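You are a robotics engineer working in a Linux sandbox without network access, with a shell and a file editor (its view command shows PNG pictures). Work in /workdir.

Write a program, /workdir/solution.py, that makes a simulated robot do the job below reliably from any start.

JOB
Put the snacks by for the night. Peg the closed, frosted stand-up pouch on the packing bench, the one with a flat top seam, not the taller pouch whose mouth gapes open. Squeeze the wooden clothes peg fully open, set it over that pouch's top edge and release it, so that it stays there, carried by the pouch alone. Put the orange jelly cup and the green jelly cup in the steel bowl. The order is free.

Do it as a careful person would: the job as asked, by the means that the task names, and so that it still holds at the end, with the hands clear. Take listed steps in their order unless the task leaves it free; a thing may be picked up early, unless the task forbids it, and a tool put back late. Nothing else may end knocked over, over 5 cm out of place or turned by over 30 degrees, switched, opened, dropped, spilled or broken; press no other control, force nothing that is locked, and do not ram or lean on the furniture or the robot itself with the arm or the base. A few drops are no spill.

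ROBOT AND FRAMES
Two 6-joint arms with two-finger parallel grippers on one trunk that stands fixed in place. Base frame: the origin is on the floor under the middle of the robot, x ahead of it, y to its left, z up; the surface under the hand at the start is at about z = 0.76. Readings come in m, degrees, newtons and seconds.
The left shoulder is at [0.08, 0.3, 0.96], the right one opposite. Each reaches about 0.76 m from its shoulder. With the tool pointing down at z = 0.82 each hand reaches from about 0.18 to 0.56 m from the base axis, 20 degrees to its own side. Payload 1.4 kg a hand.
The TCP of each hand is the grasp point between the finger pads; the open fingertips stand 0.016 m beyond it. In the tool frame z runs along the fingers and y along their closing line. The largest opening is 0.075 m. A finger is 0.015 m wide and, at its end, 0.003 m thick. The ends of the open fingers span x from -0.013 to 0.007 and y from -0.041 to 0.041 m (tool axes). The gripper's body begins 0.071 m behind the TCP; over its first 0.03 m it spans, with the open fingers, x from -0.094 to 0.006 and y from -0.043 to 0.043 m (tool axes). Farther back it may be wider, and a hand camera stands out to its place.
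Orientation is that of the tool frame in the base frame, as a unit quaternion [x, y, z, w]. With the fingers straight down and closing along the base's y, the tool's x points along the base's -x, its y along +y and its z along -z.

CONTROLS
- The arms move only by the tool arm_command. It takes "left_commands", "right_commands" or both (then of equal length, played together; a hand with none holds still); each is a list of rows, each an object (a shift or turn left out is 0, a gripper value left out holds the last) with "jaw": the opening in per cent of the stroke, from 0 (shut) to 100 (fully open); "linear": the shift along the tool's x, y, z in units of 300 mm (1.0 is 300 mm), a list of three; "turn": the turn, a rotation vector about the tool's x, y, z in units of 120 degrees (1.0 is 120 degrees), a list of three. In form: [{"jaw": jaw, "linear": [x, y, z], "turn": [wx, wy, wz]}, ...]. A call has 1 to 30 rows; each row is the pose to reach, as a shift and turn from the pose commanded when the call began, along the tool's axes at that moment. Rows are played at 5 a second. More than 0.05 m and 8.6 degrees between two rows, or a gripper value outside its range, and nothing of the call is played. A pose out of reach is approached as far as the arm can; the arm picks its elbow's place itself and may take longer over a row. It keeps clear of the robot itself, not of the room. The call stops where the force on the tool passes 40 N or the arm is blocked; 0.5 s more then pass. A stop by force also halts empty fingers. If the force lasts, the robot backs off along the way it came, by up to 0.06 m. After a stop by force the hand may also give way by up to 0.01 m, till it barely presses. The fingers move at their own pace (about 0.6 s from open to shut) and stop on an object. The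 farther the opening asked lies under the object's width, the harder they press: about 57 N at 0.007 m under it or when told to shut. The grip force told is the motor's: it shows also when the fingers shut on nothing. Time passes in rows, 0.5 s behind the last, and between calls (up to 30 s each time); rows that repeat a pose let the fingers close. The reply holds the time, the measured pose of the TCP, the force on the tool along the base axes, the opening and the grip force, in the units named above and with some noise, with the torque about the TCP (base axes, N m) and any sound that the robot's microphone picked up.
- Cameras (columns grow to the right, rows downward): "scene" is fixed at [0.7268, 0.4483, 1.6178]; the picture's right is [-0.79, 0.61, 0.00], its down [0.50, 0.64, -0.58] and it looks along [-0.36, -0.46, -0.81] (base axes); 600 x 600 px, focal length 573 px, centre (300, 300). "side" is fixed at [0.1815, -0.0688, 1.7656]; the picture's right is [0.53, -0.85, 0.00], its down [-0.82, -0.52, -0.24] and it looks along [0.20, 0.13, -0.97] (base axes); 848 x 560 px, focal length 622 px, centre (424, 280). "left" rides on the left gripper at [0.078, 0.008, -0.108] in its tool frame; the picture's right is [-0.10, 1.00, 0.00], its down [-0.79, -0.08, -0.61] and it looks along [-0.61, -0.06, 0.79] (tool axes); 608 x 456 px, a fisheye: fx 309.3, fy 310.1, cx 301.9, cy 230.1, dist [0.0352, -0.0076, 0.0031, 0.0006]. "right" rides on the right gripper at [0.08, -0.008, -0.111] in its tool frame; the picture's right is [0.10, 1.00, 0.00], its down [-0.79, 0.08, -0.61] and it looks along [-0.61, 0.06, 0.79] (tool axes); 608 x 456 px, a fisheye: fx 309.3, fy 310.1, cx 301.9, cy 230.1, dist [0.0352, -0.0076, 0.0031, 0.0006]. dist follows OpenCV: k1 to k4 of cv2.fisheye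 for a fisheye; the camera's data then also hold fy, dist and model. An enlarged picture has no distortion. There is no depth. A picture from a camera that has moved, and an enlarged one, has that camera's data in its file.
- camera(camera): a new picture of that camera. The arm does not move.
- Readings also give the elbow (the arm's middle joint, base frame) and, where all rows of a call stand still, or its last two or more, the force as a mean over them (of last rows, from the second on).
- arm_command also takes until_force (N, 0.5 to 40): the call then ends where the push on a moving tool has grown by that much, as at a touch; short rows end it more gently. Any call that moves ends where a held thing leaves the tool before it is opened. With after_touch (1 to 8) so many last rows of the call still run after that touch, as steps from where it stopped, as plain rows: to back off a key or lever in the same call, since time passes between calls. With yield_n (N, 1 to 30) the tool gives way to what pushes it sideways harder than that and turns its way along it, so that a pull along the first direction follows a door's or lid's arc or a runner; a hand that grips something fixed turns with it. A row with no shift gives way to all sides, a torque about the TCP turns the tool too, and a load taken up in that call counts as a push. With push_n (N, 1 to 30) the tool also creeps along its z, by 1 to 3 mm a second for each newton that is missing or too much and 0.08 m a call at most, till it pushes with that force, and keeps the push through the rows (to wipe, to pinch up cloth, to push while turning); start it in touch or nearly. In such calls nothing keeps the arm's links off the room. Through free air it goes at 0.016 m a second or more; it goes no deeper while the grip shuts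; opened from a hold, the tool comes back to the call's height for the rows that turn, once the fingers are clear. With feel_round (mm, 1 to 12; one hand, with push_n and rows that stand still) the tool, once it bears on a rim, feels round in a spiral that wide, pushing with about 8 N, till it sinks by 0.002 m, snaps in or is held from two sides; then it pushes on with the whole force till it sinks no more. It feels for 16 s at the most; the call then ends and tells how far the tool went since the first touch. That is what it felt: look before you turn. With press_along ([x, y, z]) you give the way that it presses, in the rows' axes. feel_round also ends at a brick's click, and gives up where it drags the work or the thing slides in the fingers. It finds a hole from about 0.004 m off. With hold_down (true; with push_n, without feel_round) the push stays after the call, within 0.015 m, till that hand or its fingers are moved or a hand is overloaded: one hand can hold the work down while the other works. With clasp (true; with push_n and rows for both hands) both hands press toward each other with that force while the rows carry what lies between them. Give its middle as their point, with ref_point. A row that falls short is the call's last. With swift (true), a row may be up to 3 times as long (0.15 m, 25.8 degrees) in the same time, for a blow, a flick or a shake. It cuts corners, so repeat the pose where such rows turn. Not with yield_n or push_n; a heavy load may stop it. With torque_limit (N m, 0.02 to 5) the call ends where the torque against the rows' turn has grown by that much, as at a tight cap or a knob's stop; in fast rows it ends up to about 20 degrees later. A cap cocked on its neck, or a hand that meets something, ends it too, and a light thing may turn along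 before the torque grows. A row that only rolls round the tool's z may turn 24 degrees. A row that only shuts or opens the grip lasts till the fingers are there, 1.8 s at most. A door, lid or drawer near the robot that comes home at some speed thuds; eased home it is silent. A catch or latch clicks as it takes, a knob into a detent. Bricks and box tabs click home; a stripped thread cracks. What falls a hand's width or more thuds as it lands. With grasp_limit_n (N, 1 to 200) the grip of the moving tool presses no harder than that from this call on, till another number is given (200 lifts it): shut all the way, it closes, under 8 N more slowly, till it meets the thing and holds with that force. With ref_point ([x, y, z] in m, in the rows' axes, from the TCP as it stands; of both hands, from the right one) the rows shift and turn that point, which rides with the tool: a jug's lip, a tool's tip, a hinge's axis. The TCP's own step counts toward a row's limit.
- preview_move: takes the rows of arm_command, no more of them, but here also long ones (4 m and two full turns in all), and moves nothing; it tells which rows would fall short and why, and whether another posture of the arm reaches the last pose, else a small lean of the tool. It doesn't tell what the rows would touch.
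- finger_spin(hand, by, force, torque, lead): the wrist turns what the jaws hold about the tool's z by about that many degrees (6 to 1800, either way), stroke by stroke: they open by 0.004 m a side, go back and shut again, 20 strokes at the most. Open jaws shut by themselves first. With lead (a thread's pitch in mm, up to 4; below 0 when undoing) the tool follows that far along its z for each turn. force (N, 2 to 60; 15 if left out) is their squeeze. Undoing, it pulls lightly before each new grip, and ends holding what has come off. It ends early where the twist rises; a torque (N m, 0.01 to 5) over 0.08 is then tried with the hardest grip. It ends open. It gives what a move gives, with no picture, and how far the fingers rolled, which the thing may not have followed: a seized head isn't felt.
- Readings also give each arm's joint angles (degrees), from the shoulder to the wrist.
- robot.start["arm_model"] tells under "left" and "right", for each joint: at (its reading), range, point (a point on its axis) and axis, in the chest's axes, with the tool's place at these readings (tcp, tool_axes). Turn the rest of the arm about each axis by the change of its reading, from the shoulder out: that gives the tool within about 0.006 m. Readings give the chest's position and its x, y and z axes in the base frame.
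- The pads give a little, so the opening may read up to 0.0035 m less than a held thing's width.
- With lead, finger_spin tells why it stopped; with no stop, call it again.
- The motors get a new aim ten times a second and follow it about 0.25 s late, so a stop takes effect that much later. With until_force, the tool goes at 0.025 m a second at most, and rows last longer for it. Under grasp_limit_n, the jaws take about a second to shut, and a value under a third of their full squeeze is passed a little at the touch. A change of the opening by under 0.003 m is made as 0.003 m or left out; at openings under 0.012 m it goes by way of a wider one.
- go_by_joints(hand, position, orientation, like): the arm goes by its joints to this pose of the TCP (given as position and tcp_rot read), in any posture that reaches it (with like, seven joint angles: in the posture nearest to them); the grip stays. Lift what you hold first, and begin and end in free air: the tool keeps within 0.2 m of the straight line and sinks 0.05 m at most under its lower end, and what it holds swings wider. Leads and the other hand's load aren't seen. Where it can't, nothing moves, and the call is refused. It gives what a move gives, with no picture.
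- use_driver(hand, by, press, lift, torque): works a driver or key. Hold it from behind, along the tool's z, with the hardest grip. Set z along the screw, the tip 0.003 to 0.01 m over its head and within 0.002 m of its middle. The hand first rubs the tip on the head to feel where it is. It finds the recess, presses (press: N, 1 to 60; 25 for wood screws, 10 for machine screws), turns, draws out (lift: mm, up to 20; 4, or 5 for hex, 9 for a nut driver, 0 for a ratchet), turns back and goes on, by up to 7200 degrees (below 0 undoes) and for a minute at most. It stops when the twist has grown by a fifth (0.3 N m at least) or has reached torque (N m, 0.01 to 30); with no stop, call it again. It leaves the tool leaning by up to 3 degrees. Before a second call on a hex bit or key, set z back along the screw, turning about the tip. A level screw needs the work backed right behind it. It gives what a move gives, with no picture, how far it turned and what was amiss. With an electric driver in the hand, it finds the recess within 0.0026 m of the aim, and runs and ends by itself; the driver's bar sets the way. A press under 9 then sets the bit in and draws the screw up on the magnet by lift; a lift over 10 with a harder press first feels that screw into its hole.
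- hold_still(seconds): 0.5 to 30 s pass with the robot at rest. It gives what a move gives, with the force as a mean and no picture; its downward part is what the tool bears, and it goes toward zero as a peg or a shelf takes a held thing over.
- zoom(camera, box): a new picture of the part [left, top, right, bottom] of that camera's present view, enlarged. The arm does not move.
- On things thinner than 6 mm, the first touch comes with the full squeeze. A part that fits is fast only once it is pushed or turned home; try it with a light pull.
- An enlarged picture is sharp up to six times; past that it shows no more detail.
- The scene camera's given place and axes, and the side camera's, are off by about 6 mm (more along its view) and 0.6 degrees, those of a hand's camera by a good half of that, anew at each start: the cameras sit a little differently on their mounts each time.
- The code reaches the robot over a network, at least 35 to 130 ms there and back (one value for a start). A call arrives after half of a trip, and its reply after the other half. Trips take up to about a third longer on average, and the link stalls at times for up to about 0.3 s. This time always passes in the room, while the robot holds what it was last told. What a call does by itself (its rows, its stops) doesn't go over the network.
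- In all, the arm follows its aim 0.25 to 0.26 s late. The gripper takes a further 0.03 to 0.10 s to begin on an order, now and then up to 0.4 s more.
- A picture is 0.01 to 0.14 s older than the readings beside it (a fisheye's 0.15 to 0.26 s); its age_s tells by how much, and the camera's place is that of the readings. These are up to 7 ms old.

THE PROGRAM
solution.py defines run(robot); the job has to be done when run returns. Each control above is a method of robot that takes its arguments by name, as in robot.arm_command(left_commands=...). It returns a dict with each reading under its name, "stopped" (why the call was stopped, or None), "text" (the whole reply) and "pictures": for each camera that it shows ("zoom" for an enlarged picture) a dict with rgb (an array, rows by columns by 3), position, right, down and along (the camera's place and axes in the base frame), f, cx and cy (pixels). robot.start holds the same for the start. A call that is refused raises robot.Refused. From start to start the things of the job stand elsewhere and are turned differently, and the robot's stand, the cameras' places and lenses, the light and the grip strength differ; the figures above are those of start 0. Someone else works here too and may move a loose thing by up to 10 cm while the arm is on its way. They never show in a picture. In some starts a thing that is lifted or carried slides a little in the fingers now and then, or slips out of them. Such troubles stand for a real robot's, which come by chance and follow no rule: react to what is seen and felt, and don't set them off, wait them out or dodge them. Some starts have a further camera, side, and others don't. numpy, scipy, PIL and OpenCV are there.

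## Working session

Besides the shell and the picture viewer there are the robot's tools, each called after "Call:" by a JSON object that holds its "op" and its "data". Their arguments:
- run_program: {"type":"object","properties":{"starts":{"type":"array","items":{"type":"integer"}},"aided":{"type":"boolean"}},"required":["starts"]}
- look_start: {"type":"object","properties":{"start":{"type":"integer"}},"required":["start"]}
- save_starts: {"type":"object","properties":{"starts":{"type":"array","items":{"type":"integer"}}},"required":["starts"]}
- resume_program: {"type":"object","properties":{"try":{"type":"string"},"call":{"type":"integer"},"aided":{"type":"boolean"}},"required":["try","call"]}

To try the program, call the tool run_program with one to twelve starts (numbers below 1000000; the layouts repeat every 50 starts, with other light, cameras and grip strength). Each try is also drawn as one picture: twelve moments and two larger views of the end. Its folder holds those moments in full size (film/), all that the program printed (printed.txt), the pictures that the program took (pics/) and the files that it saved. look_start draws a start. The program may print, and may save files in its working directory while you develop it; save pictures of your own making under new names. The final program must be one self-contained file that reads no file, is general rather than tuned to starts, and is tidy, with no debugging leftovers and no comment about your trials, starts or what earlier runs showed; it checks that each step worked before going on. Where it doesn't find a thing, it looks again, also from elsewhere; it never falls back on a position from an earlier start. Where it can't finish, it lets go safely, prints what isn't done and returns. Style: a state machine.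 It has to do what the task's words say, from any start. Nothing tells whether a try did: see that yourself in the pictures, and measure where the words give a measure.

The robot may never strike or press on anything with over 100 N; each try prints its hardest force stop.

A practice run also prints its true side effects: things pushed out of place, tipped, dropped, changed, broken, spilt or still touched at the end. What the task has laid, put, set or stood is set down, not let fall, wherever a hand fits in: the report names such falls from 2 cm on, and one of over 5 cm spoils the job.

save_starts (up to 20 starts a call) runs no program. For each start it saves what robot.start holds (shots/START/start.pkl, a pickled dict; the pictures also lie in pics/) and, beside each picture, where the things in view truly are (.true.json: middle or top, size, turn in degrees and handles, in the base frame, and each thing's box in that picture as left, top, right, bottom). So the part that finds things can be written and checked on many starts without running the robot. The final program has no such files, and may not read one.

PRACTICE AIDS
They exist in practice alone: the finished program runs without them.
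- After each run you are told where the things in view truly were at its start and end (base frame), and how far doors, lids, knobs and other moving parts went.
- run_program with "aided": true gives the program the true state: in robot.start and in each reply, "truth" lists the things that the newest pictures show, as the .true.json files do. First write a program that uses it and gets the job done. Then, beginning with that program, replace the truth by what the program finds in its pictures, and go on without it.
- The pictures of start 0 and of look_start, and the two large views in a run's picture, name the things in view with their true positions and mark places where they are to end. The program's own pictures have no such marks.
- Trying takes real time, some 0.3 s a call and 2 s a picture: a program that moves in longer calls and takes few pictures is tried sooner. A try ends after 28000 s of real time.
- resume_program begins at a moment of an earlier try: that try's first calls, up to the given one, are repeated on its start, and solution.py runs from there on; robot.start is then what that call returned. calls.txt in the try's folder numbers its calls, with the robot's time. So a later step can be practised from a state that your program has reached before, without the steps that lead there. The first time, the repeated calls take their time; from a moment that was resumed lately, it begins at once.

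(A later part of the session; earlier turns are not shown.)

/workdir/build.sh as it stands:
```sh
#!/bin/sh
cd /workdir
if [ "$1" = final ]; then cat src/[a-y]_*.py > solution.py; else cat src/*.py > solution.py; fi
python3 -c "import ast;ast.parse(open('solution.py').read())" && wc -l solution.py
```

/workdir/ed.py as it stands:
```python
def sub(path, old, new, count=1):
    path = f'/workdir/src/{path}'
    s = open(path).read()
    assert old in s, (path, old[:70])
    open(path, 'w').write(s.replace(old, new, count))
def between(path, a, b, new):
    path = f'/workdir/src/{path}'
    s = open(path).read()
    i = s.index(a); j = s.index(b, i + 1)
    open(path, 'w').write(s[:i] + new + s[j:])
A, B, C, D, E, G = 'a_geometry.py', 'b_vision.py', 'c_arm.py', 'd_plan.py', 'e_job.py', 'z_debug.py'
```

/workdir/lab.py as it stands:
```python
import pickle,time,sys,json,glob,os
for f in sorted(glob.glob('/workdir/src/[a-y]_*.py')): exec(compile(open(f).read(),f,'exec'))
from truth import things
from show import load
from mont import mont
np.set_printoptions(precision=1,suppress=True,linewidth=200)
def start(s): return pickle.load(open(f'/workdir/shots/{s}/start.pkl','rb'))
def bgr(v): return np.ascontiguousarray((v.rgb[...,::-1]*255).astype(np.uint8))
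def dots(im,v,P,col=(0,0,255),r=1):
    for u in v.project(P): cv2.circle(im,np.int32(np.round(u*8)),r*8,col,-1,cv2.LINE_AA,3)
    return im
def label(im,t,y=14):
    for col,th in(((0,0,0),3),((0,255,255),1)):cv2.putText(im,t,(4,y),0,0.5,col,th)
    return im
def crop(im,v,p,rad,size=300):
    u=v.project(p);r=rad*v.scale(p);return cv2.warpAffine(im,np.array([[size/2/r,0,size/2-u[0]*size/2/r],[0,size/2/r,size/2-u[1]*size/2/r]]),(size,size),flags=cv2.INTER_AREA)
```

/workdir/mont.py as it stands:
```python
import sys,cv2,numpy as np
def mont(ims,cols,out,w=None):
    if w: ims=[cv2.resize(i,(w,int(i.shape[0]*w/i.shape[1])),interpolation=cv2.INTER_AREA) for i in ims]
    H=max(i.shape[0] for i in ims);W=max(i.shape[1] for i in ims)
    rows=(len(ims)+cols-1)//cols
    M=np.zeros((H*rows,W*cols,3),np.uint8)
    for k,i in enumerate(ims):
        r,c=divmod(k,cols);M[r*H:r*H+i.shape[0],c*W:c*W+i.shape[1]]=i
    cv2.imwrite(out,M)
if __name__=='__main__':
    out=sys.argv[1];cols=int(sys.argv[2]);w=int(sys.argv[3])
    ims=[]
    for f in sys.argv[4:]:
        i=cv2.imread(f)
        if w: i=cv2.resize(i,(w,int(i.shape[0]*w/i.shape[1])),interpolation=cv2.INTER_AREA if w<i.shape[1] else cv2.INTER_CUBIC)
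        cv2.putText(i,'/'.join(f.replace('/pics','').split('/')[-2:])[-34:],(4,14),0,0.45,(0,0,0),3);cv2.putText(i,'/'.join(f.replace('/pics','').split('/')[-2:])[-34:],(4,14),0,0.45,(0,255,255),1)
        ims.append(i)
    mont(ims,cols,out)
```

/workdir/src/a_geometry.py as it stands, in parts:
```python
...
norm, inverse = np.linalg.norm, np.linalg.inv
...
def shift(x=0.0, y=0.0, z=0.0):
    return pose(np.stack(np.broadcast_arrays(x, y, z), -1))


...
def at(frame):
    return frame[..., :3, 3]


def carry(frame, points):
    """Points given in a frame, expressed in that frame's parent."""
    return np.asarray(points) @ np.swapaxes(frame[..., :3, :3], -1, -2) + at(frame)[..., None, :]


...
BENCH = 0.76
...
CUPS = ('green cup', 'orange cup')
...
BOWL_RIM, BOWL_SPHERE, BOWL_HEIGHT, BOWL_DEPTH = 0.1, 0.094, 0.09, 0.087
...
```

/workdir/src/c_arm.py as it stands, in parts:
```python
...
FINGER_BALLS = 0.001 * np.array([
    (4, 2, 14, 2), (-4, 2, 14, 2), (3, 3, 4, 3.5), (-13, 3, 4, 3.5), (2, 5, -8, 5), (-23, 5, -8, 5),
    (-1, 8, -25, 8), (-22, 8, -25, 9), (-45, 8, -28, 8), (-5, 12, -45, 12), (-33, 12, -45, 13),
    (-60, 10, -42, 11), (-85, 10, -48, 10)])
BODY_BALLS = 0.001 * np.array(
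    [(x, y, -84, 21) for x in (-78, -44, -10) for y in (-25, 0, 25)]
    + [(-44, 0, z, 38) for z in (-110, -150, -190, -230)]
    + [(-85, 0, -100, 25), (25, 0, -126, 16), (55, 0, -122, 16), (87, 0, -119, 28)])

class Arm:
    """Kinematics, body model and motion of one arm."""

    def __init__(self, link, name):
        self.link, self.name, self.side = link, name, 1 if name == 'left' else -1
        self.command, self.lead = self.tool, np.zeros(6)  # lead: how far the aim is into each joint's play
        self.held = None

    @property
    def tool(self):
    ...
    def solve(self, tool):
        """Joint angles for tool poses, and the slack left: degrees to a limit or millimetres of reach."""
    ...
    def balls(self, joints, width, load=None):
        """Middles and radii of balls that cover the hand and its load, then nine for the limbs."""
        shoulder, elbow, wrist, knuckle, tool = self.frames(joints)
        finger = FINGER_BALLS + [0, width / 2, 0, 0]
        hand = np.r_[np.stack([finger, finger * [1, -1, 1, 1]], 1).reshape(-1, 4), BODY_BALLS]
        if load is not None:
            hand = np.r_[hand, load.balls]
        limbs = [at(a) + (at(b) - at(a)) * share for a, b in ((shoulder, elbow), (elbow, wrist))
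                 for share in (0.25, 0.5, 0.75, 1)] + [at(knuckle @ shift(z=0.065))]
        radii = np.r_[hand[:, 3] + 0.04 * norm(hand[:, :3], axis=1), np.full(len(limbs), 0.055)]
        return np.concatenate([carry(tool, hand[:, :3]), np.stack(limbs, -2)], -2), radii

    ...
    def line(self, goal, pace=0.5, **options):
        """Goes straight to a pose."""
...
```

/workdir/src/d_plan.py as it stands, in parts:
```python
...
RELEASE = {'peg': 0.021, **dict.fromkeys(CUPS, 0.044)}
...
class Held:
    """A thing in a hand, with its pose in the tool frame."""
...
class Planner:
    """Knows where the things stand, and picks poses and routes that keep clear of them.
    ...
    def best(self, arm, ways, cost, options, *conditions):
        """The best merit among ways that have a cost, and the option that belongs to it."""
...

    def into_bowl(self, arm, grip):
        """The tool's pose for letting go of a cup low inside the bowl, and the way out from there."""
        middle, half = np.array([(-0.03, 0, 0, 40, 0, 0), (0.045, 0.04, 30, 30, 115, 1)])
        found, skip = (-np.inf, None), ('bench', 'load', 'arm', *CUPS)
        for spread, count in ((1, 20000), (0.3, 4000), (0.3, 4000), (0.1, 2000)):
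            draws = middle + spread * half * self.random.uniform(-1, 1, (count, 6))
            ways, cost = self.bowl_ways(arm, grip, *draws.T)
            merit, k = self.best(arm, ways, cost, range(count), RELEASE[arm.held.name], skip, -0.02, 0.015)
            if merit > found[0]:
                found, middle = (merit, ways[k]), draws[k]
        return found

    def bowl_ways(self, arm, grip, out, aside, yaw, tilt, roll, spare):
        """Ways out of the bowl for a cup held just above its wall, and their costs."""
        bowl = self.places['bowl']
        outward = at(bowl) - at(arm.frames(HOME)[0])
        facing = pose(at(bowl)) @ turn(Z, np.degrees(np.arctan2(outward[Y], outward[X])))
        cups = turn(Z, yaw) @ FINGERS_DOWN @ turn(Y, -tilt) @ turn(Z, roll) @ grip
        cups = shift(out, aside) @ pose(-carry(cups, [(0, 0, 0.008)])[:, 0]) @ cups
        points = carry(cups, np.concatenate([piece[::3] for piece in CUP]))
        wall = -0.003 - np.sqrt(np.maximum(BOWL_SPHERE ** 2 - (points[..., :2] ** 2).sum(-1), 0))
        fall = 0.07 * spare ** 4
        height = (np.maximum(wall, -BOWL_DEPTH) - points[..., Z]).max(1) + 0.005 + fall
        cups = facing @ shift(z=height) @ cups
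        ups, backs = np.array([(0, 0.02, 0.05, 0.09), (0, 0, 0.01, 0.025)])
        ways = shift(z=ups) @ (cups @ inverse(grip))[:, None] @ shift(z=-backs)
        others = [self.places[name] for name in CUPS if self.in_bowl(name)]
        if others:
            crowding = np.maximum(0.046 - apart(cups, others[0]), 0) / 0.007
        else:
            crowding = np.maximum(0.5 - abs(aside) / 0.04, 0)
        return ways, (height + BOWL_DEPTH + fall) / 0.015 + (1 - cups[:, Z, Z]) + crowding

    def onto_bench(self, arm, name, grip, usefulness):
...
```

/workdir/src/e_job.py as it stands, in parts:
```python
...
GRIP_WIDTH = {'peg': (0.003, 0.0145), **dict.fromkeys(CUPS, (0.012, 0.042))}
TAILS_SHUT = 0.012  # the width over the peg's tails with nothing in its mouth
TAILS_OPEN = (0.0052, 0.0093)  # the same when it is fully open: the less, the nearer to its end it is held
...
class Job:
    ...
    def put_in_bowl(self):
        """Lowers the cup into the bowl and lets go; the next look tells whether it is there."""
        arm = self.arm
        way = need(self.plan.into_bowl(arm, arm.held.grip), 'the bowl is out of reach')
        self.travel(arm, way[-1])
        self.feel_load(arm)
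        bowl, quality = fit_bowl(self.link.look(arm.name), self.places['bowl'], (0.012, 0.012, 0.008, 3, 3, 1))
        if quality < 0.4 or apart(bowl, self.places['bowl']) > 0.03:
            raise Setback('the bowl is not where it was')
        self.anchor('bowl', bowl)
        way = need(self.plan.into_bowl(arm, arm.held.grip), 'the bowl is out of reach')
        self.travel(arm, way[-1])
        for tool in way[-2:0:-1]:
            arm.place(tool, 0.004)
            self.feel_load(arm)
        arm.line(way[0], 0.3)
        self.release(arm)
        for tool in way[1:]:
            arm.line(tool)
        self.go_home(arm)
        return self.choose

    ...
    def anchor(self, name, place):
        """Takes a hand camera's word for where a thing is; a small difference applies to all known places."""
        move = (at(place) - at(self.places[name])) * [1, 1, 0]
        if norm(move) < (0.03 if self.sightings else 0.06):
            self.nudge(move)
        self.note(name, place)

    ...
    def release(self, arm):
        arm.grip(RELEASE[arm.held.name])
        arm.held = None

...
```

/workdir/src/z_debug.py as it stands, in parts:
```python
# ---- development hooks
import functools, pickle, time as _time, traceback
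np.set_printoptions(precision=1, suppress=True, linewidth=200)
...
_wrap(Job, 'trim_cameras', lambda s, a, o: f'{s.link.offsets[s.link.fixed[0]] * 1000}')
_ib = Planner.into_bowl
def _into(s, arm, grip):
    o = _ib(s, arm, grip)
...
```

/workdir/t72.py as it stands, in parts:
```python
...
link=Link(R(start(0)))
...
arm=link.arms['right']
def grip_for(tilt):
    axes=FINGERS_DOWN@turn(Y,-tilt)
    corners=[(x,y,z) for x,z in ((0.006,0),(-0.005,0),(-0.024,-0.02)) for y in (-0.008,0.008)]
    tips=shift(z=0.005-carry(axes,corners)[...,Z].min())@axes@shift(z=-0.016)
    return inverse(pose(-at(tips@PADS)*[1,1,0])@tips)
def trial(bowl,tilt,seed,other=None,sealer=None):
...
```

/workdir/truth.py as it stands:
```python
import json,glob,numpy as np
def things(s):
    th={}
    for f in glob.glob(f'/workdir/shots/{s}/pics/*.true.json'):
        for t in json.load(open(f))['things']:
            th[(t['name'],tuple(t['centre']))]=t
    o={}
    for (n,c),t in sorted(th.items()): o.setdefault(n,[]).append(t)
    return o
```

```bash
cd /workdir && for r in runs/110*; do echo $r; grep -A30 PUT_IN $r/log.txt | grep -E "RELEASE|into_bowl r|line| (left|right) bowl q" | cut -c1-190; done; python3 mont.py v/m1.jpg 4 400 runs/110_start463/way*.jpg runs/110_start413/way*.jpg
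```

```text
runs/110_start413
  [30] into_bowl right -6.27
  RELEASE way 33 plan [-62.9   3.2 -39.8] read [-81.2   3.7  71. ] bowltilt 0 moved [0. 0. 0.] true [-85.  11.  65.] wallgap -15.4 cuptilt 44
  [34] #24 right bowl q=0.75 at [ 765.4 -148.7  860.5] err [ 4.4  0.3 10.5] yaw 119.8 ttilt 0 intool [  1.8  19.1 114.1] up [ 2.4  4.9 57. ]
  [34] into_bowl right -6.23
  [37] line right left [ 0.6 -0.5  0.5  0.  -0.1 -0.1] F=[-6.6, -2.7, 0.5] w=0.0272
  RELEASE way 38 plan [-58.6  18.  -42. ] read [-67.1  16.9  14.1] bowltilt 0 moved [0. 0. 0.] true [-67.  14.  11.] wallgap 24.1 cuptilt 43
  [39] line right left [ 4.9  9.9  2.3 -1.5  0.8 -0.1] F=[-4.2, -0.9, 2.2] w=0.0272
  [40] line right left [-1.5 -4.7 -1.3  0.7 -0.6 -0.1] F=[-6.5, -2.2, 2.1] w=0.0272
  [41] line right left [-2.  -0.6 -1.8 -0.  -0.2  0.2] F=[0.9, 1.8, -0.5] w=0.0272
  RELEASE way 42 plan [-58.6  18.  -42. ] read [-57.8  16.7 -24.3] bowltilt 19 moved [-16.   3.   9.] true [-59.  17. -28.] wallgap 27.7 cuptilt 43
  [43] line right left [ 4.7  5.   2.3 -0.6  0.4 -0. ] F=[-0.1, -0.2, 2.2] w=0.0272
  RELEASE end 44 plan [-58.6  18.  -42. ] read [-56.8  19.8 -35.1] bowltilt 25 moved [-22.   4.  11.] true [-57.  18. -38.] wallgap 24.7 cuptilt 44
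  [46] line right left [-10.7 -14.4  -7.2   1.9  -1.2   0.4] F=[-0.9, 0.4, -3.7] w=0.0442
  [47] line right left [ 3.   4.7  1.4 -0.5  0.5 -0.3] F=[7.6, 2.6, -1.5] w=0.0442
  [48] line right left [-0.9 -1.9 -0.6 -0.1  0.1  0. ] F=[3.7, 0.4, -1.1] w=0.0442
runs/110_start463
  [28] into_bowl right -6.20
  RELEASE way 30 plan [-55.8  23.7 -42.6] read [-77.   23.   67.7] bowltilt 0 moved [0. 0. 0.] true [-81.  21.  68.] wallgap -15.7 cuptilt 45
  [31] #22 right bowl q=0.59 at [ 762.1 -146.1  861.6] err [ 1.1  2.9 11.6] yaw 119.8 ttilt 0 intool [ 16.   -9.3 108. ] up [ 7.8  5.1 56.5]
  [31] into_bowl right -6.27
  [34] line right left [ 5.1 -4.7  4.5  0.4  0.5 -0.3] F=[-2.7, 0.1, 1.0] w=0.0267
  [35] line right left [-0.3 -1.4  0.2  0.4  0.1  0.3] F=[-3.1, -0.2, 1.7] w=0.0267
  RELEASE way 36 plan [-52.5 -32.8 -41.2] read [-59.6 -32.2  16.3] bowltilt 0 moved [0. 0. 0.] true [-63. -23.   7.] wallgap 26.2 cuptilt 41
  [37] line right left [ 1.6 -2.8  1.7  0.3  0.2 -0.5] F=[-8.5, -0.9, 1.6] w=0.0267
  RELEASE way 38 plan [-52.5 -32.8 -41.2] read [-51.7 -32.6 -17.5] bowltilt 14 moved [-11.  -2.   7.] true [-56. -21. -27.] wallgap 29.6 cuptilt 41
  [39] line right left [-0.   1.9 -1.1 -0.4 -0.2  0.2] F=[-3.1, 0.8, 2.6] w=0.0262
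  RELEASE end 40 plan [-52.5 -32.8 -41.2] read [-52.7 -33.8 -43.2] bowltilt 28 moved [-24.  -4.  13.] true [-56. -21. -53.] wallgap 16.0 cuptilt 37
  [42] line right left [-6.9  8.  -4.9 -1.  -0.8 -0. ] F=[7.4, -0.6, -3.4] w=0.0442
  [43] line right left [ 1.8 -5.1  2.   0.8  0.5  0.1] F=[-0.4, 0.1, -1.7] w=0.0442
  [44] line right left [-2.4  6.2 -1.6 -1.  -0.3 -0.2] F=[-0.7, -0.4, -2.7] w=0.0442
```

View /workdir/v/m1.jpg

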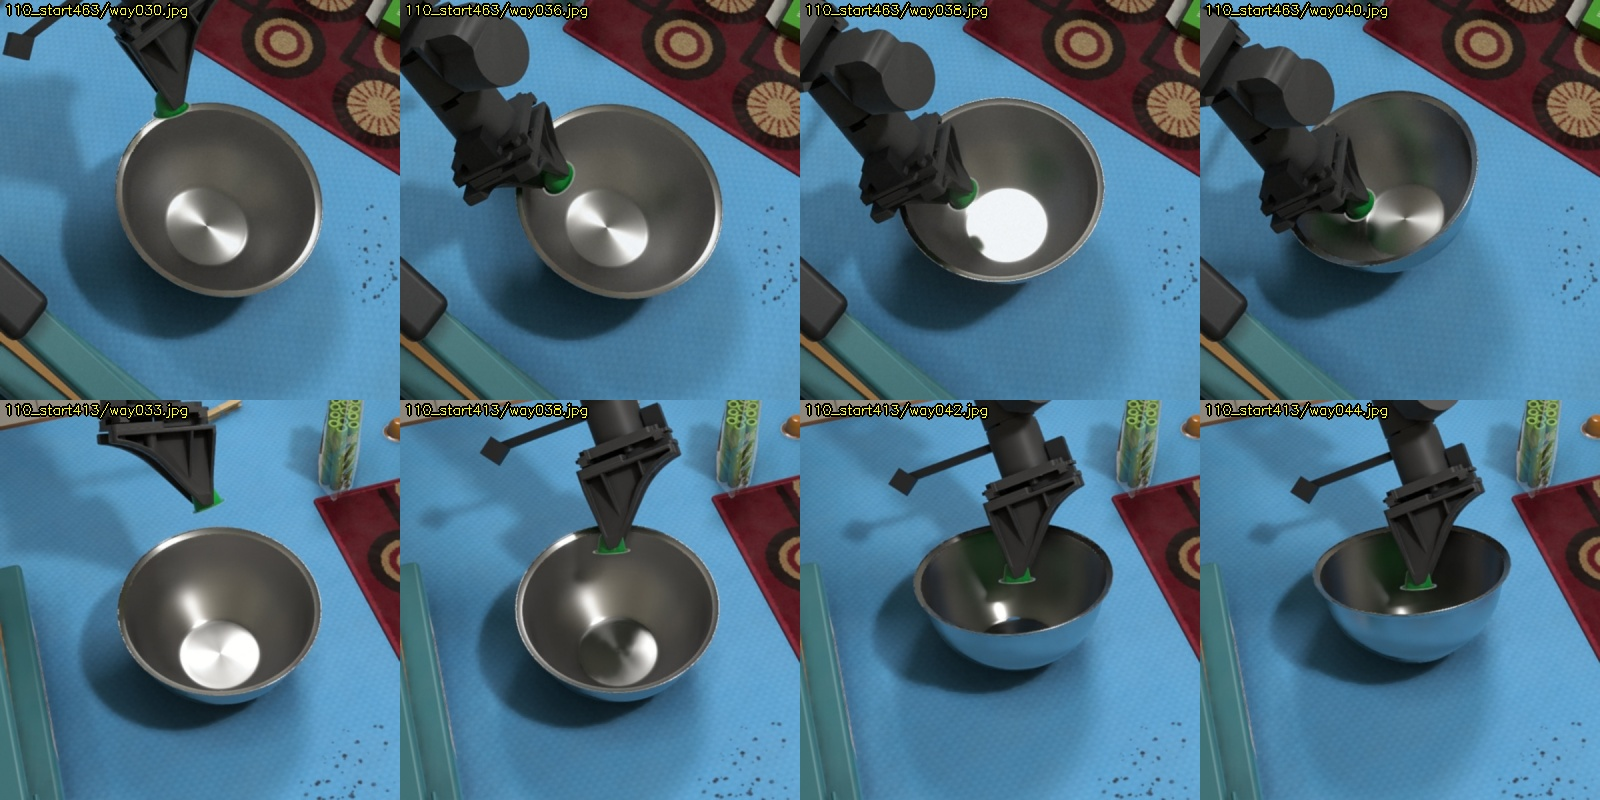

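```bash
cd /workdir && cat > t73.py <<'EOF'
from t72 import *
P=Planner(link.arms);P.places['bowl']=shift(0.761,-0.149,0.85)
g=grip_for(20);arm.held=Held('orange cup',g)
m,w=P.into_bowl(arm,g);print(m)
for T in w[:3]:
    mid,rad=arm.balls(arm.solve(T)[0],0.044)
    loc=(mid-at(P.places['bowl']))*1000
    for k in range(35):
        if loc[k,2]<rad[k]*1000+5: print(k,(carry(inverse(T),[mid[k]])[0]*1000).round(),'r',round(rad[k]*1000),'out',round(norm(loc[k,:2])),'up',round(loc[k,2]))
    print()
EOF
python3 t73.py
```

```text
-6.2156905932282775
0 [ 4. 24. 14.] r 3 out 45 up -27
1 [  4. -24.  14.] r 3 out 78 up -59
2 [-4. 24. 14.] r 3 out 44 up -25
3 [ -4. -24.  14.] r 3 out 79 up -57
4 [ 3. 25.  4.] r 5 out 51 up -19
5 [  3. -25.   4.] r 5 out 86 up -52
6 [-13.  25.   4.] r 5 out 50 up -15
7 [-13. -25.   4.] r 5 out 87 up -48
8 [ 2. 27. -8.] r 6 out 58 up -9
9 [  2. -27.  -8.] r 6 out 96 up -45
10 [-23.  27.  -8.] r 6 out 58 up -3
11 [-23. -27.  -8.] r 6 out 98 up -39
12 [ -1.  30. -25.] r 10 out 68 up 6
13 [ -1. -30. -25.] r 10 out 110 up -35
14 [-22.  30. -25.] r 11 out 67 up 11
15 [-22. -30. -25.] r 11 out 111 up -29
17 [-45. -30. -28.] r 10 out 118 up -21
19 [ -5. -34. -45.] r 14 out 126 up -22
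21 [-33. -34. -45.] r 16 out 129 up -15
23 [-60. -32. -42.] r 14 out 133 up -9
25 [-85. -32. -48.] r 14 out 147 up 2
26 [-78. -25. -84.] r 26 out 159 up 30
29 [-44. -25. -84.] r 25 out 149 up 21
32 [-10. -25. -84.] r 25 out 147 up 12
33 [-10.  -0. -84.] r 24 out 129 up 29

0 [ 4. 24. 14.] r 3 out 45 up -7
1 [  4. -24.  14.] r 3 out 78 up -39
2 [-4. 24. 14.] r 3 out 44 up -5
3 [ -4. -24.  14.] r 3 out 79 up -37
4 [ 3. 25.  4.] r 5 out 51 up 1
5 [  3. -25.   4.] r 5 out 86 up -32
6 [-13.  25.   4.] r 5 out 50 up 5
7 [-13. -25.   4.] r 5 out 87 up -28
8 [ 2. 27. -8.] r 6 out 58 up 11
9 [  2. -27.  -8.] r 6 out 96 up -25
11 [-23. -27.  -8.] r 6 out 98 up -19
13 [ -1. -30. -25.] r 10 out 110 up -15
15 [-22. -30. -25.] r 11 out 111 up -9
17 [-45. -30. -28.] r 10 out 118 up -1
19 [ -5. -34. -45.] r 14 out 126 up -2
21 [-33. -34. -45.] r 16 out 129 up 5
23 [-60. -32. -42.] r 14 out 133 up 11

1 [  4. -24.  14.] r 3 out 85 up -2
3 [ -4. -24.  14.] r 3 out 85 up 0
5 [  3. -25.   4.] r 5 out 93 up 5
7 [-13. -25.   4.] r 5 out 94 up 9
```

```bash
cd /workdir && cat > p1.py <<'EOF'
from ed import *
sub(C,'''class Arm:
''','''def finger_balls(width):
    finger = FINGER_BALLS + [0, width / 2, 0, 0]
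    return np.r_[finger, finger * [1, -1, 1, 1]]


class Arm:
''')
sub(C,'''        finger = FINGER_BALLS + [0, width / 2, 0, 0]
        hand = np.r_[np.stack([finger, finger * [1, -1, 1, 1]], 1).reshape(-1, 4), BODY_BALLS]
''','''        hand = np.r_[finger_balls(width), BODY_BALLS]
''')
sub(D,"np.array([(-0.03, 0, 0, 40, 0, 0), (0.045, 0.04, 30, 30, 115, 1)])","np.array([(-0.005, 0, 0, 42, 0, 0), (0.035, 0.04, 25, 27, 60, 1)])")
sub(D,'''        return ways, (height + BOWL_DEPTH + fall) / 0.015 + (1 - cups[:, Z, Z]) + crowding
''','''        fingers = carry(ways[:, 0], finger_balls(RELEASE[arm.held.name])[:, :3]) - at(bowl)
        astride = ((fingers[..., Z] < 0) & (norm(fingers, axis=-1) > BOWL_SPHERE)).any(1)
        cost = (height + BOWL_DEPTH + fall) / 0.015 + (1 - cups[:, Z, Z]) + crowding
        return ways, cost + 100 * (astride | (np.hypot(out, aside) > 0.06))
''')
EOF
python3 p1.py && cat > t74.py <<'EOF'
from t72 import *
for d in (0.5,0.6,0.66,0.70,0.717,0.73,0.745,0.76):
    bowl=np.array([0.06,-0.3])+d*np.array([np.cos(.21),np.sin(.21)])
    for tilt,seed in ((20,0),(20,1),(40,2)): print(d,tilt,trial(bowl,tilt,seed))
EOF
time python3 t74.py
```

```text
0.5 20  -1.66 z 781 off [ -4.6 -19.1] cuptilt 7 tooltilt 27 slack 42 gap 10.7 ball 13 j [  7.1  44.8  87.3  25.5  74.3 -34.6]
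0.5 20  -1.52 z 782 off [-13.9 -22.6] cuptilt 8 tooltilt 12 slack 19 gap 12.6 ball 0 j [ 10.7  52.9  69.4  47.7  83.4 -42.3]
0.5 40  -1.33 z 785 off [-10.4  17.4] cuptilt 20 tooltilt 20 slack 32 gap 14.9 ball 0 j [14.6 48.4 77.9 35.5 98.4 32.2]
0.6 20  -1.73 z 783 off [-8.  17.1] cuptilt 12 tooltilt 32 slack 19 gap 10.9 ball 13 j [14.8 62.9 54.7 31.1 97.9 18.9]
0.6 20  -1.73 z 783 off [-8.5 18.3] cuptilt 13 tooltilt 32 slack 20 gap 11.2 ball 13 j [14.6 62.5 55.4 30.5 96.8 18.3]
0.6 40  -1.62 z 782 off [-14.4  16.7] cuptilt 11 tooltilt 31 slack 19 gap 11.2 ball 13 j [13.  62.2 55.5 31.5 89.   7.6]
0.66 20  -2.97 z 786 off [-6.6 33.4] cuptilt 28 tooltilt 44 slack 19 gap 3.8 ball 34 j [12.6 70.2 46.3 19.3 86.4 22.8]
0.66 20  -2.99 z 787 off [-5.7 36.3] cuptilt 28 tooltilt 45 slack 18 gap 4.0 ball 40 j [12.6 70.5 45.8 19.3 86.1 24.9]
0.66 40  -2.76 z 782 off [-7.5 18.9] cuptilt 11 tooltilt 43 slack 17 gap 2.8 ball 40 j [12.4 70.2 46.  20.6 88.7 14.6]
0.7 20  -4.46 z 789 off [ 14.2 -23.2] cuptilt 40 tooltilt 57 slack 12 gap -0.4 ball 34 j [ 13.6  77.8  39.3   6.2  99.8 -21. ]
0.7 20  -4.35 z 791 off [ 18.8 -20.6] cuptilt 42 tooltilt 58 slack 16 gap -0.2 ball 34 j [ 12.   76.3  42.9   2.3  91.2 -27.7]
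0.7 40  -4.05 z 787 off [ 19.3 -27.3] cuptilt 29 tooltilt 57 slack 13 gap -0.1 ball 40 j [ 12.1  77.9  39.4   5.7  93.3 -29.6]
0.717 20  -7.31 z 821 off [-43.3  19.4] cuptilt 36 tooltilt 54 slack 19 gap 1.0 ball 22 j [ 9.6 68.4 47.3 12.5 73.6  8.9]
0.717 20  -6.16 z 798 off [11.7 32.5] cuptilt 45 tooltilt 61 slack 5 gap 0.2 ball 40 j [12.4 83.5 29.2  5.8 89.5 31.5]
0.717 40  -7.04 z 818 off [-36.7  27.7] cuptilt 20 tooltilt 52 slack 20 gap -0.0 ball 22 j [13.6 68.4 47.2 12.  90.2 22.1]
0.73 20  -7.92 z 823 off [-40.4  22. ] cuptilt 37 tooltilt 56 slack 16 gap 0.3 ball 22 j [11.  70.6 44.2 10.5 79.3 13.1]
0.73 20  -7.98 z 824 off [-41.6  17.9] cuptilt 39 tooltilt 57 slack 19 gap 0.2 ball 9 j [ 9.6 69.9 46.2  8.2 73.6  7.5]
0.73 40  -7.51 z 823 off [-38.5  27.3] cuptilt 23 tooltilt 57 slack 20 gap 0.6 ball 6 j [12.1 69.4 47.3  6.8 83.1 16.2]
0.745 20  -9.18 z 826 off [-22.  -12.6] cuptilt 42 tooltilt 62 slack 17 gap 0.3 ball 9 j [11.7 72.7 44.   1.2 89.1 -8.6]
0.745 20  -8.47 z 833 off [-41.5  43.5] cuptilt 46 tooltilt 63 slack 20 gap -0.5 ball 4 j [11.9 71.3 46.7 -0.5 78.  20.9]
0.745 40  -8.33 z 824 off [-22.6 -40.6] cuptilt 25 tooltilt 60 slack 17 gap -0.7 ball 19 j [ 11.3  72.   44.5   3.1  94.3 -16.1]
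0.76 20  -9.61 z 842 off [-43.2 -37.4] cuptilt 41 tooltilt 60 slack 20 gap 1.3 ball 6 j [ 9.4 68.5 47.4  3.8 86.1 -9.7]
0.76 20  -9.68 z 842 off [-26.6 -48.6] cuptilt 47 tooltilt 66 slack 18 gap 1.9 ball 19 j [ 12.5  72.2  45.1  -3.  103.3  -9.2]
0.76 40  -9.26 z 833 off [-22.3 -45.5] cuptilt 31 tooltilt 65 slack 13 gap 0.0 ball 9 j [ 12.6  75.1  40.5  -0.5 100.7 -17.6]
real	0m38.398s
user	0m37.843s
sys	0m0.733s
```

```bash
cd /workdir && python3 - <<'EOF'
from truth import things
import numpy as np
rows=[]
for s in range(300,327):
    T=things(s)
    b=np.array(T['steel mixing bowl'][0]['centre']);se=T.get('heat sealer',T.get('sealer arm'))[0]['centre'];p=T['green wafer roll pouch'][0]['centre']
    rows.append((np.hypot(b[0]-.06,b[1]+.3),s-300,b[:2],se[:2],b[:2]-se[:2],p[:2],np.hypot(p[0]-.06,abs(p[1])-.3)))
for r in sorted(rows,key=lambda r:r[0]): print(*[np.round(x,3) for x in r])
EOF
grep -l "bowl is not where" runs/*/log.txt
```

```text
0.421 21 [ 0.476 -0.237] [ 0.68 -0.47] [-0.204  0.233] [0.557 0.031] 0.565
0.529 7 [ 0.578 -0.192] [ 0.73 -0.42] [-0.152  0.228] [0.485 0.106] 0.467
0.55 26 [ 0.604 -0.219] [ 0.73 -0.42] [-0.126  0.201] [0.494 0.061] 0.495
0.559 6 [ 0.618 -0.262] [ 0.73 -0.47] [-0.112  0.208] [0.594 0.042] 0.593
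0.565 12 [ 0.616 -0.201] [ 0.73 -0.42] [-0.114  0.219] [0.493 0.103] 0.476
0.57 9 [ 0.602 -0.125] [ 0.73 -0.37] [-0.128  0.245] [0.454 0.091] 0.446
0.596 10 [ 0.63  -0.125] [ 0.73 -0.42] [-0.1    0.295] [0.492 0.059] 0.495
0.598 1 [ 0.634 -0.133] [ 0.78 -0.42] [-0.146  0.287] [0.551 0.14 ] 0.516
0.606 22 [ 0.658 -0.204] [ 0.68 -0.47] [-0.022  0.266] [0.604 0.025] 0.61
0.607 17 [ 0.648 -0.15 ] [ 0.73 -0.42] [-0.082  0.27 ] [0.571 0.064] 0.563
0.613 16 [ 0.658 -0.167] [ 0.68 -0.37] [-0.022  0.203] [0.549 0.181] 0.503
0.619 15 [ 0.67  -0.193] [ 0.68 -0.42] [-0.01   0.227] [0.597 0.082] 0.58
0.622 0 [ 0.628 -0.046] [ 0.73 -0.37] [-0.102  0.324] [0.479 0.111] 0.46
0.629 8 [ 0.68  -0.196] [ 0.73 -0.47] [-0.05   0.274] [0.57  0.057] 0.565
0.63 20 [ 0.676 -0.166] [ 0.73 -0.42] [-0.054  0.254] [0.656 0.102] 0.628
0.642 4 [ 0.702 -0.278] [ 0.78 -0.47] [-0.078  0.192] [0.537 0.041] 0.543
0.643 3 [ 0.692 -0.184] [ 0.73 -0.47] [-0.038  0.286] [0.578 0.104] 0.554
0.656 5 [ 0.714 -0.252] [ 0.73 -0.47] [-0.016  0.218] [0.61  0.075] 0.594
0.657 2 [ 0.7   -0.151] [ 0.73 -0.42] [-0.03   0.269] [0.472 0.147] 0.439
0.657 11 [ 0.705 -0.173] [ 0.78 -0.42] [-0.075  0.247] [0.54  0.138] 0.507
0.663 25 [ 0.723 -0.281] [ 0.78 -0.47] [-0.057  0.189] [0.644 0.08 ] 0.624
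0.666 19 [ 0.704 -0.132] [ 0.73 -0.37] [-0.026  0.238] [0.554 0.132] 0.522
0.67 14 [ 0.722 -0.194] [ 0.78 -0.42] [-0.058  0.226] [0.611 0.064] 0.599
0.695 18 [ 0.752 -0.238] [ 0.78 -0.47] [-0.028  0.232] [0.536 0.065] 0.531
0.696 24 [ 0.725 -0.095] [ 0.78 -0.37] [-0.055  0.275] [0.507 0.065] 0.505
0.697 23 [ 0.725 -0.091] [ 0.73 -0.37] [-0.005  0.279] [0.491 0.129] 0.464
0.717 13 [ 0.761 -0.149] [ 0.78 -0.37] [-0.019  0.221] [0.541 0.08 ] 0.529
```

```bash
cd /workdir && cat > p1.py <<'EOF'
from ed import *
between(D,'''    def into_bowl(self, arm, grip):''','''    def bowl_ways(''','''    def into_bowl(self, arm, grip):
        """The tool's pose for letting go of a cup low inside the bowl, and the way out from there.

        Searches with the hand above the rim and, for a far bowl, with the hand slanting in under it.
        """
        skip, founds = ('bench', 'load', 'arm', *CUPS), []
        for middle, half in np.array([[(-0.02, 0, 0, 38, 0, 0), (0.025, 0.04, 25, 27, 60, 1)],
                                      [(0.015, 0, 0, 58, 0, 0), (0.015, 0.04, 8, 7, 45, 0.7)]]):
            found = -np.inf, None
            for spread, count in ((1, 6000), (0.3, 3000), (0.3, 3000), (0.1, 1500)):
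                draws = middle + spread * half * self.random.uniform(-1, 1, (count, 6))
                ways, cost = self.bowl_ways(arm, grip, *draws.T)
                merit, k = self.best(arm, ways, cost, range(count), RELEASE[arm.held.name], skip, -0.02, 0.015)
                if merit > found[0]:
                    found, middle = (merit, ways[k]), draws[k]
            founds.append(found)
        return max(founds, key=first)

''')
sub(D,'''        cost = (height + BOWL_DEPTH + fall) / 0.015 + (1 - cups[:, Z, Z]) + crowding
''','''        cost = (height + BOWL_DEPTH) / 0.012 + fall / 0.04 + (1 - cups[:, Z, Z]) + crowding
''')
EOF
python3 p1.py && time python3 t74.py
```

```text
0.5 20  -1.79 z 786 off [-15.2  18.4] cuptilt 11 tooltilt 12 slack 18 gap 14.9 ball 13 j [12.3 54.1 66.6 47.7 91.  30.7]
0.5 20  -1.82 z 786 off [-9.4 19. ] cuptilt 9 tooltilt 13 slack 21 gap 14.9 ball 12 j [12.5 53.8 67.2 45.6 91.3 28.1]
0.5 40  -1.61 z 784 off [ -7.6 -20.7] cuptilt 19 tooltilt 22 slack 33 gap 15.0 ball 0 j [  8.6  47.   80.8  34.2  78.  -37.1]
0.6 20  -2.04 z 786 off [-10.5  14.7] cuptilt 13 tooltilt 32 slack 18 gap 14.0 ball 34 j [ 15.   62.1  55.3  32.2 100.7  26.3]
0.6 20  -1.95 z 787 off [ -2. -21.] cuptilt 12 tooltilt 32 slack 19 gap 14.6 ball 0 j [ 10.   62.   55.4  31.4  85.3 -18. ]
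0.6 40  -1.88 z 782 off [ -8.2 -16.6] cuptilt 10 tooltilt 31 slack 20 gap 12.2 ball 0 j [11.1 61.9 56.1 31.2 90.7 -3.1]
0.66 20  -3.31 z 786 off [-4.  27.5] cuptilt 27 tooltilt 44 slack 18 gap 3.7 ball 32 j [13.3 70.2 46.  19.6 91.3 23.7]
0.66 20  -3.36 z 787 off [-9.3 24.6] cuptilt 26 tooltilt 44 slack 18 gap 3.8 ball 40 j [11.3 69.9 46.5 19.9 81.7 12.1]
0.66 40  -3.12 z 783 off [  0.3 -26.4] cuptilt 15 tooltilt 44 slack 19 gap 2.7 ball 40 j [ 13.   70.   46.7  19.7  99.3 -11.1]
0.7 20  -4.72 z 790 off [ 6.  30.3] cuptilt 41 tooltilt 58 slack 14 gap -0.0 ball 32 j [11.6 76.9 41.1  4.5 85.7 27.4]
0.7 20  -4.58 z 789 off [ 6.9 30. ] cuptilt 41 tooltilt 57 slack 14 gap -0.1 ball 34 j [11.9 77.4 40.5  4.8 86.9 27.8]
0.7 40  -4.40 z 789 off [ 19.4 -25.1] cuptilt 29 tooltilt 59 slack 16 gap -0.1 ball 40 j [ 12.5  76.7  42.3   2.6  94.3 -27.7]
0.717 20  -6.34 z 799 off [11.  31.5] cuptilt 46 tooltilt 62 slack 6 gap 0.0 ball 35 j [11.9 82.5 31.5  4.  87.4 30.9]
0.717 20  -6.29 z 797 off [13.1 29.5] cuptilt 45 tooltilt 61 slack 5 gap 0.0 ball 35 j [12.9 83.4 29.5  5.7 92.7 33.2]
0.717 40  -5.97 z 795 off [ 8.2 32.9] cuptilt 32 tooltilt 61 slack 3 gap 0.1 ball 35 j [11.4 84.4 27.1  7.8 84.3 28.2]
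0.73 20  -7.83 z 821 off [-24.7  -2.3] cuptilt 38 tooltilt 58 slack 19 gap 1.7 ball 22 j [12.8 70.6 45.9  5.7 92.9  4.1]
0.73 20  -7.69 z 823 off [-25.6 -39.4] cuptilt 38 tooltilt 56 slack 16 gap 0.6 ball 34 j [ 12.6  70.6  44.4   9.7  99.4 -15.1]
0.73 40  -7.57 z 817 off [-22.4  -9. ] cuptilt 18 tooltilt 58 slack 19 gap 0.1 ball 34 j [12.3 70.9 46.   5.1 92.7  0.6]
0.745 20  -8.61 z 836 off [-24.2  12.1] cuptilt 44 tooltilt 64 slack 18 gap 6.0 ball 32 j [12.9 71.6 45.7 -1.3 90.3  9.6]
0.745 20  -8.46 z 832 off [-32.8  22.2] cuptilt 43 tooltilt 62 slack 19 gap 3.2 ball 22 j [12.3 71.2 46.2  0.3 84.9 12.3]
0.745 40  -8.27 z 830 off [-25.7  10.8] cuptilt 24 tooltilt 63 slack 17 gap 3.5 ball 9 j [12.9 72.3 44.1  1.  91.  10.6]
0.76 20  -9.34 z 847 off [-40.7 -32.7] cuptilt 41 tooltilt 61 slack 18 gap 6.7 ball 6 j [10.1 68.7 46.3  3.9 87.4 -9.5]
0.76 20  -9.27 z 835 off [-30.6  17.5] cuptilt 48 tooltilt 67 slack 18 gap 0.5 ball 9 j [12.8 73.7 44.6 -5.8 88.2 11.1]
0.76 40  -8.94 z 849 off [-50.1  10.1] cuptilt 22 tooltilt 61 slack 18 gap 9.7 ball 6 j [12.7 68.5 45.9  4.6 87.5  5.7]
real	1m0.543s
user	1m0.450s
sys	0m0.244s
```

```bash
cd /workdir && cat > p1.py <<'EOF'
from ed import *
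sub(E,'''        self.anchor('bowl', bowl)
''','''        self.anchor('bowl', bowl)
        at(self.places['bowl'])[Z] = (BENCH + BOWL_HEIGHT + at(bowl)[Z]) / 2  # the readings miss some of the arm's sag
''')
sub(E,'''        arm.line(way[0], 0.3)
        self.release(arm)
''','''        fall = at(way[0] @ arm.held.grip)[Z] - at(self.places['bowl'])[Z] + BOWL_DEPTH
        arm.line(shift(z=-np.clip(fall - MOST_FALL, 0, BOWL_GIVE)) @ way[0], 0.3)
        self.release(arm)
''')
sub(E,'''TAILS_SHUT = ''','''MOST_FALL, BOWL_GIVE = 0.032, 0.025  # rather than let a cup fall farther, the hand dips a far bowl's rim that much
TAILS_SHUT = ''')
sub(G,'''_ib = Planner.into_bowl
''','''if os.path.exists('/workdir/near.txt'):
    _bw = Planner.bowl_ways
    def _near(s, arm, grip, out, *a):
        w, c = _bw(s, arm, grip, out, *a); return w, c + 100 * (out > -0.028)
    Planner.bowl_ways = _near
_ib = Planner.into_bowl
''')
sub(G,'import functools,','import os, functools,')
EOF
python3 p1.py && ./build.sh && echo "green cup,orange cup" > todo.txt
```

```text
1898 solution.py
```

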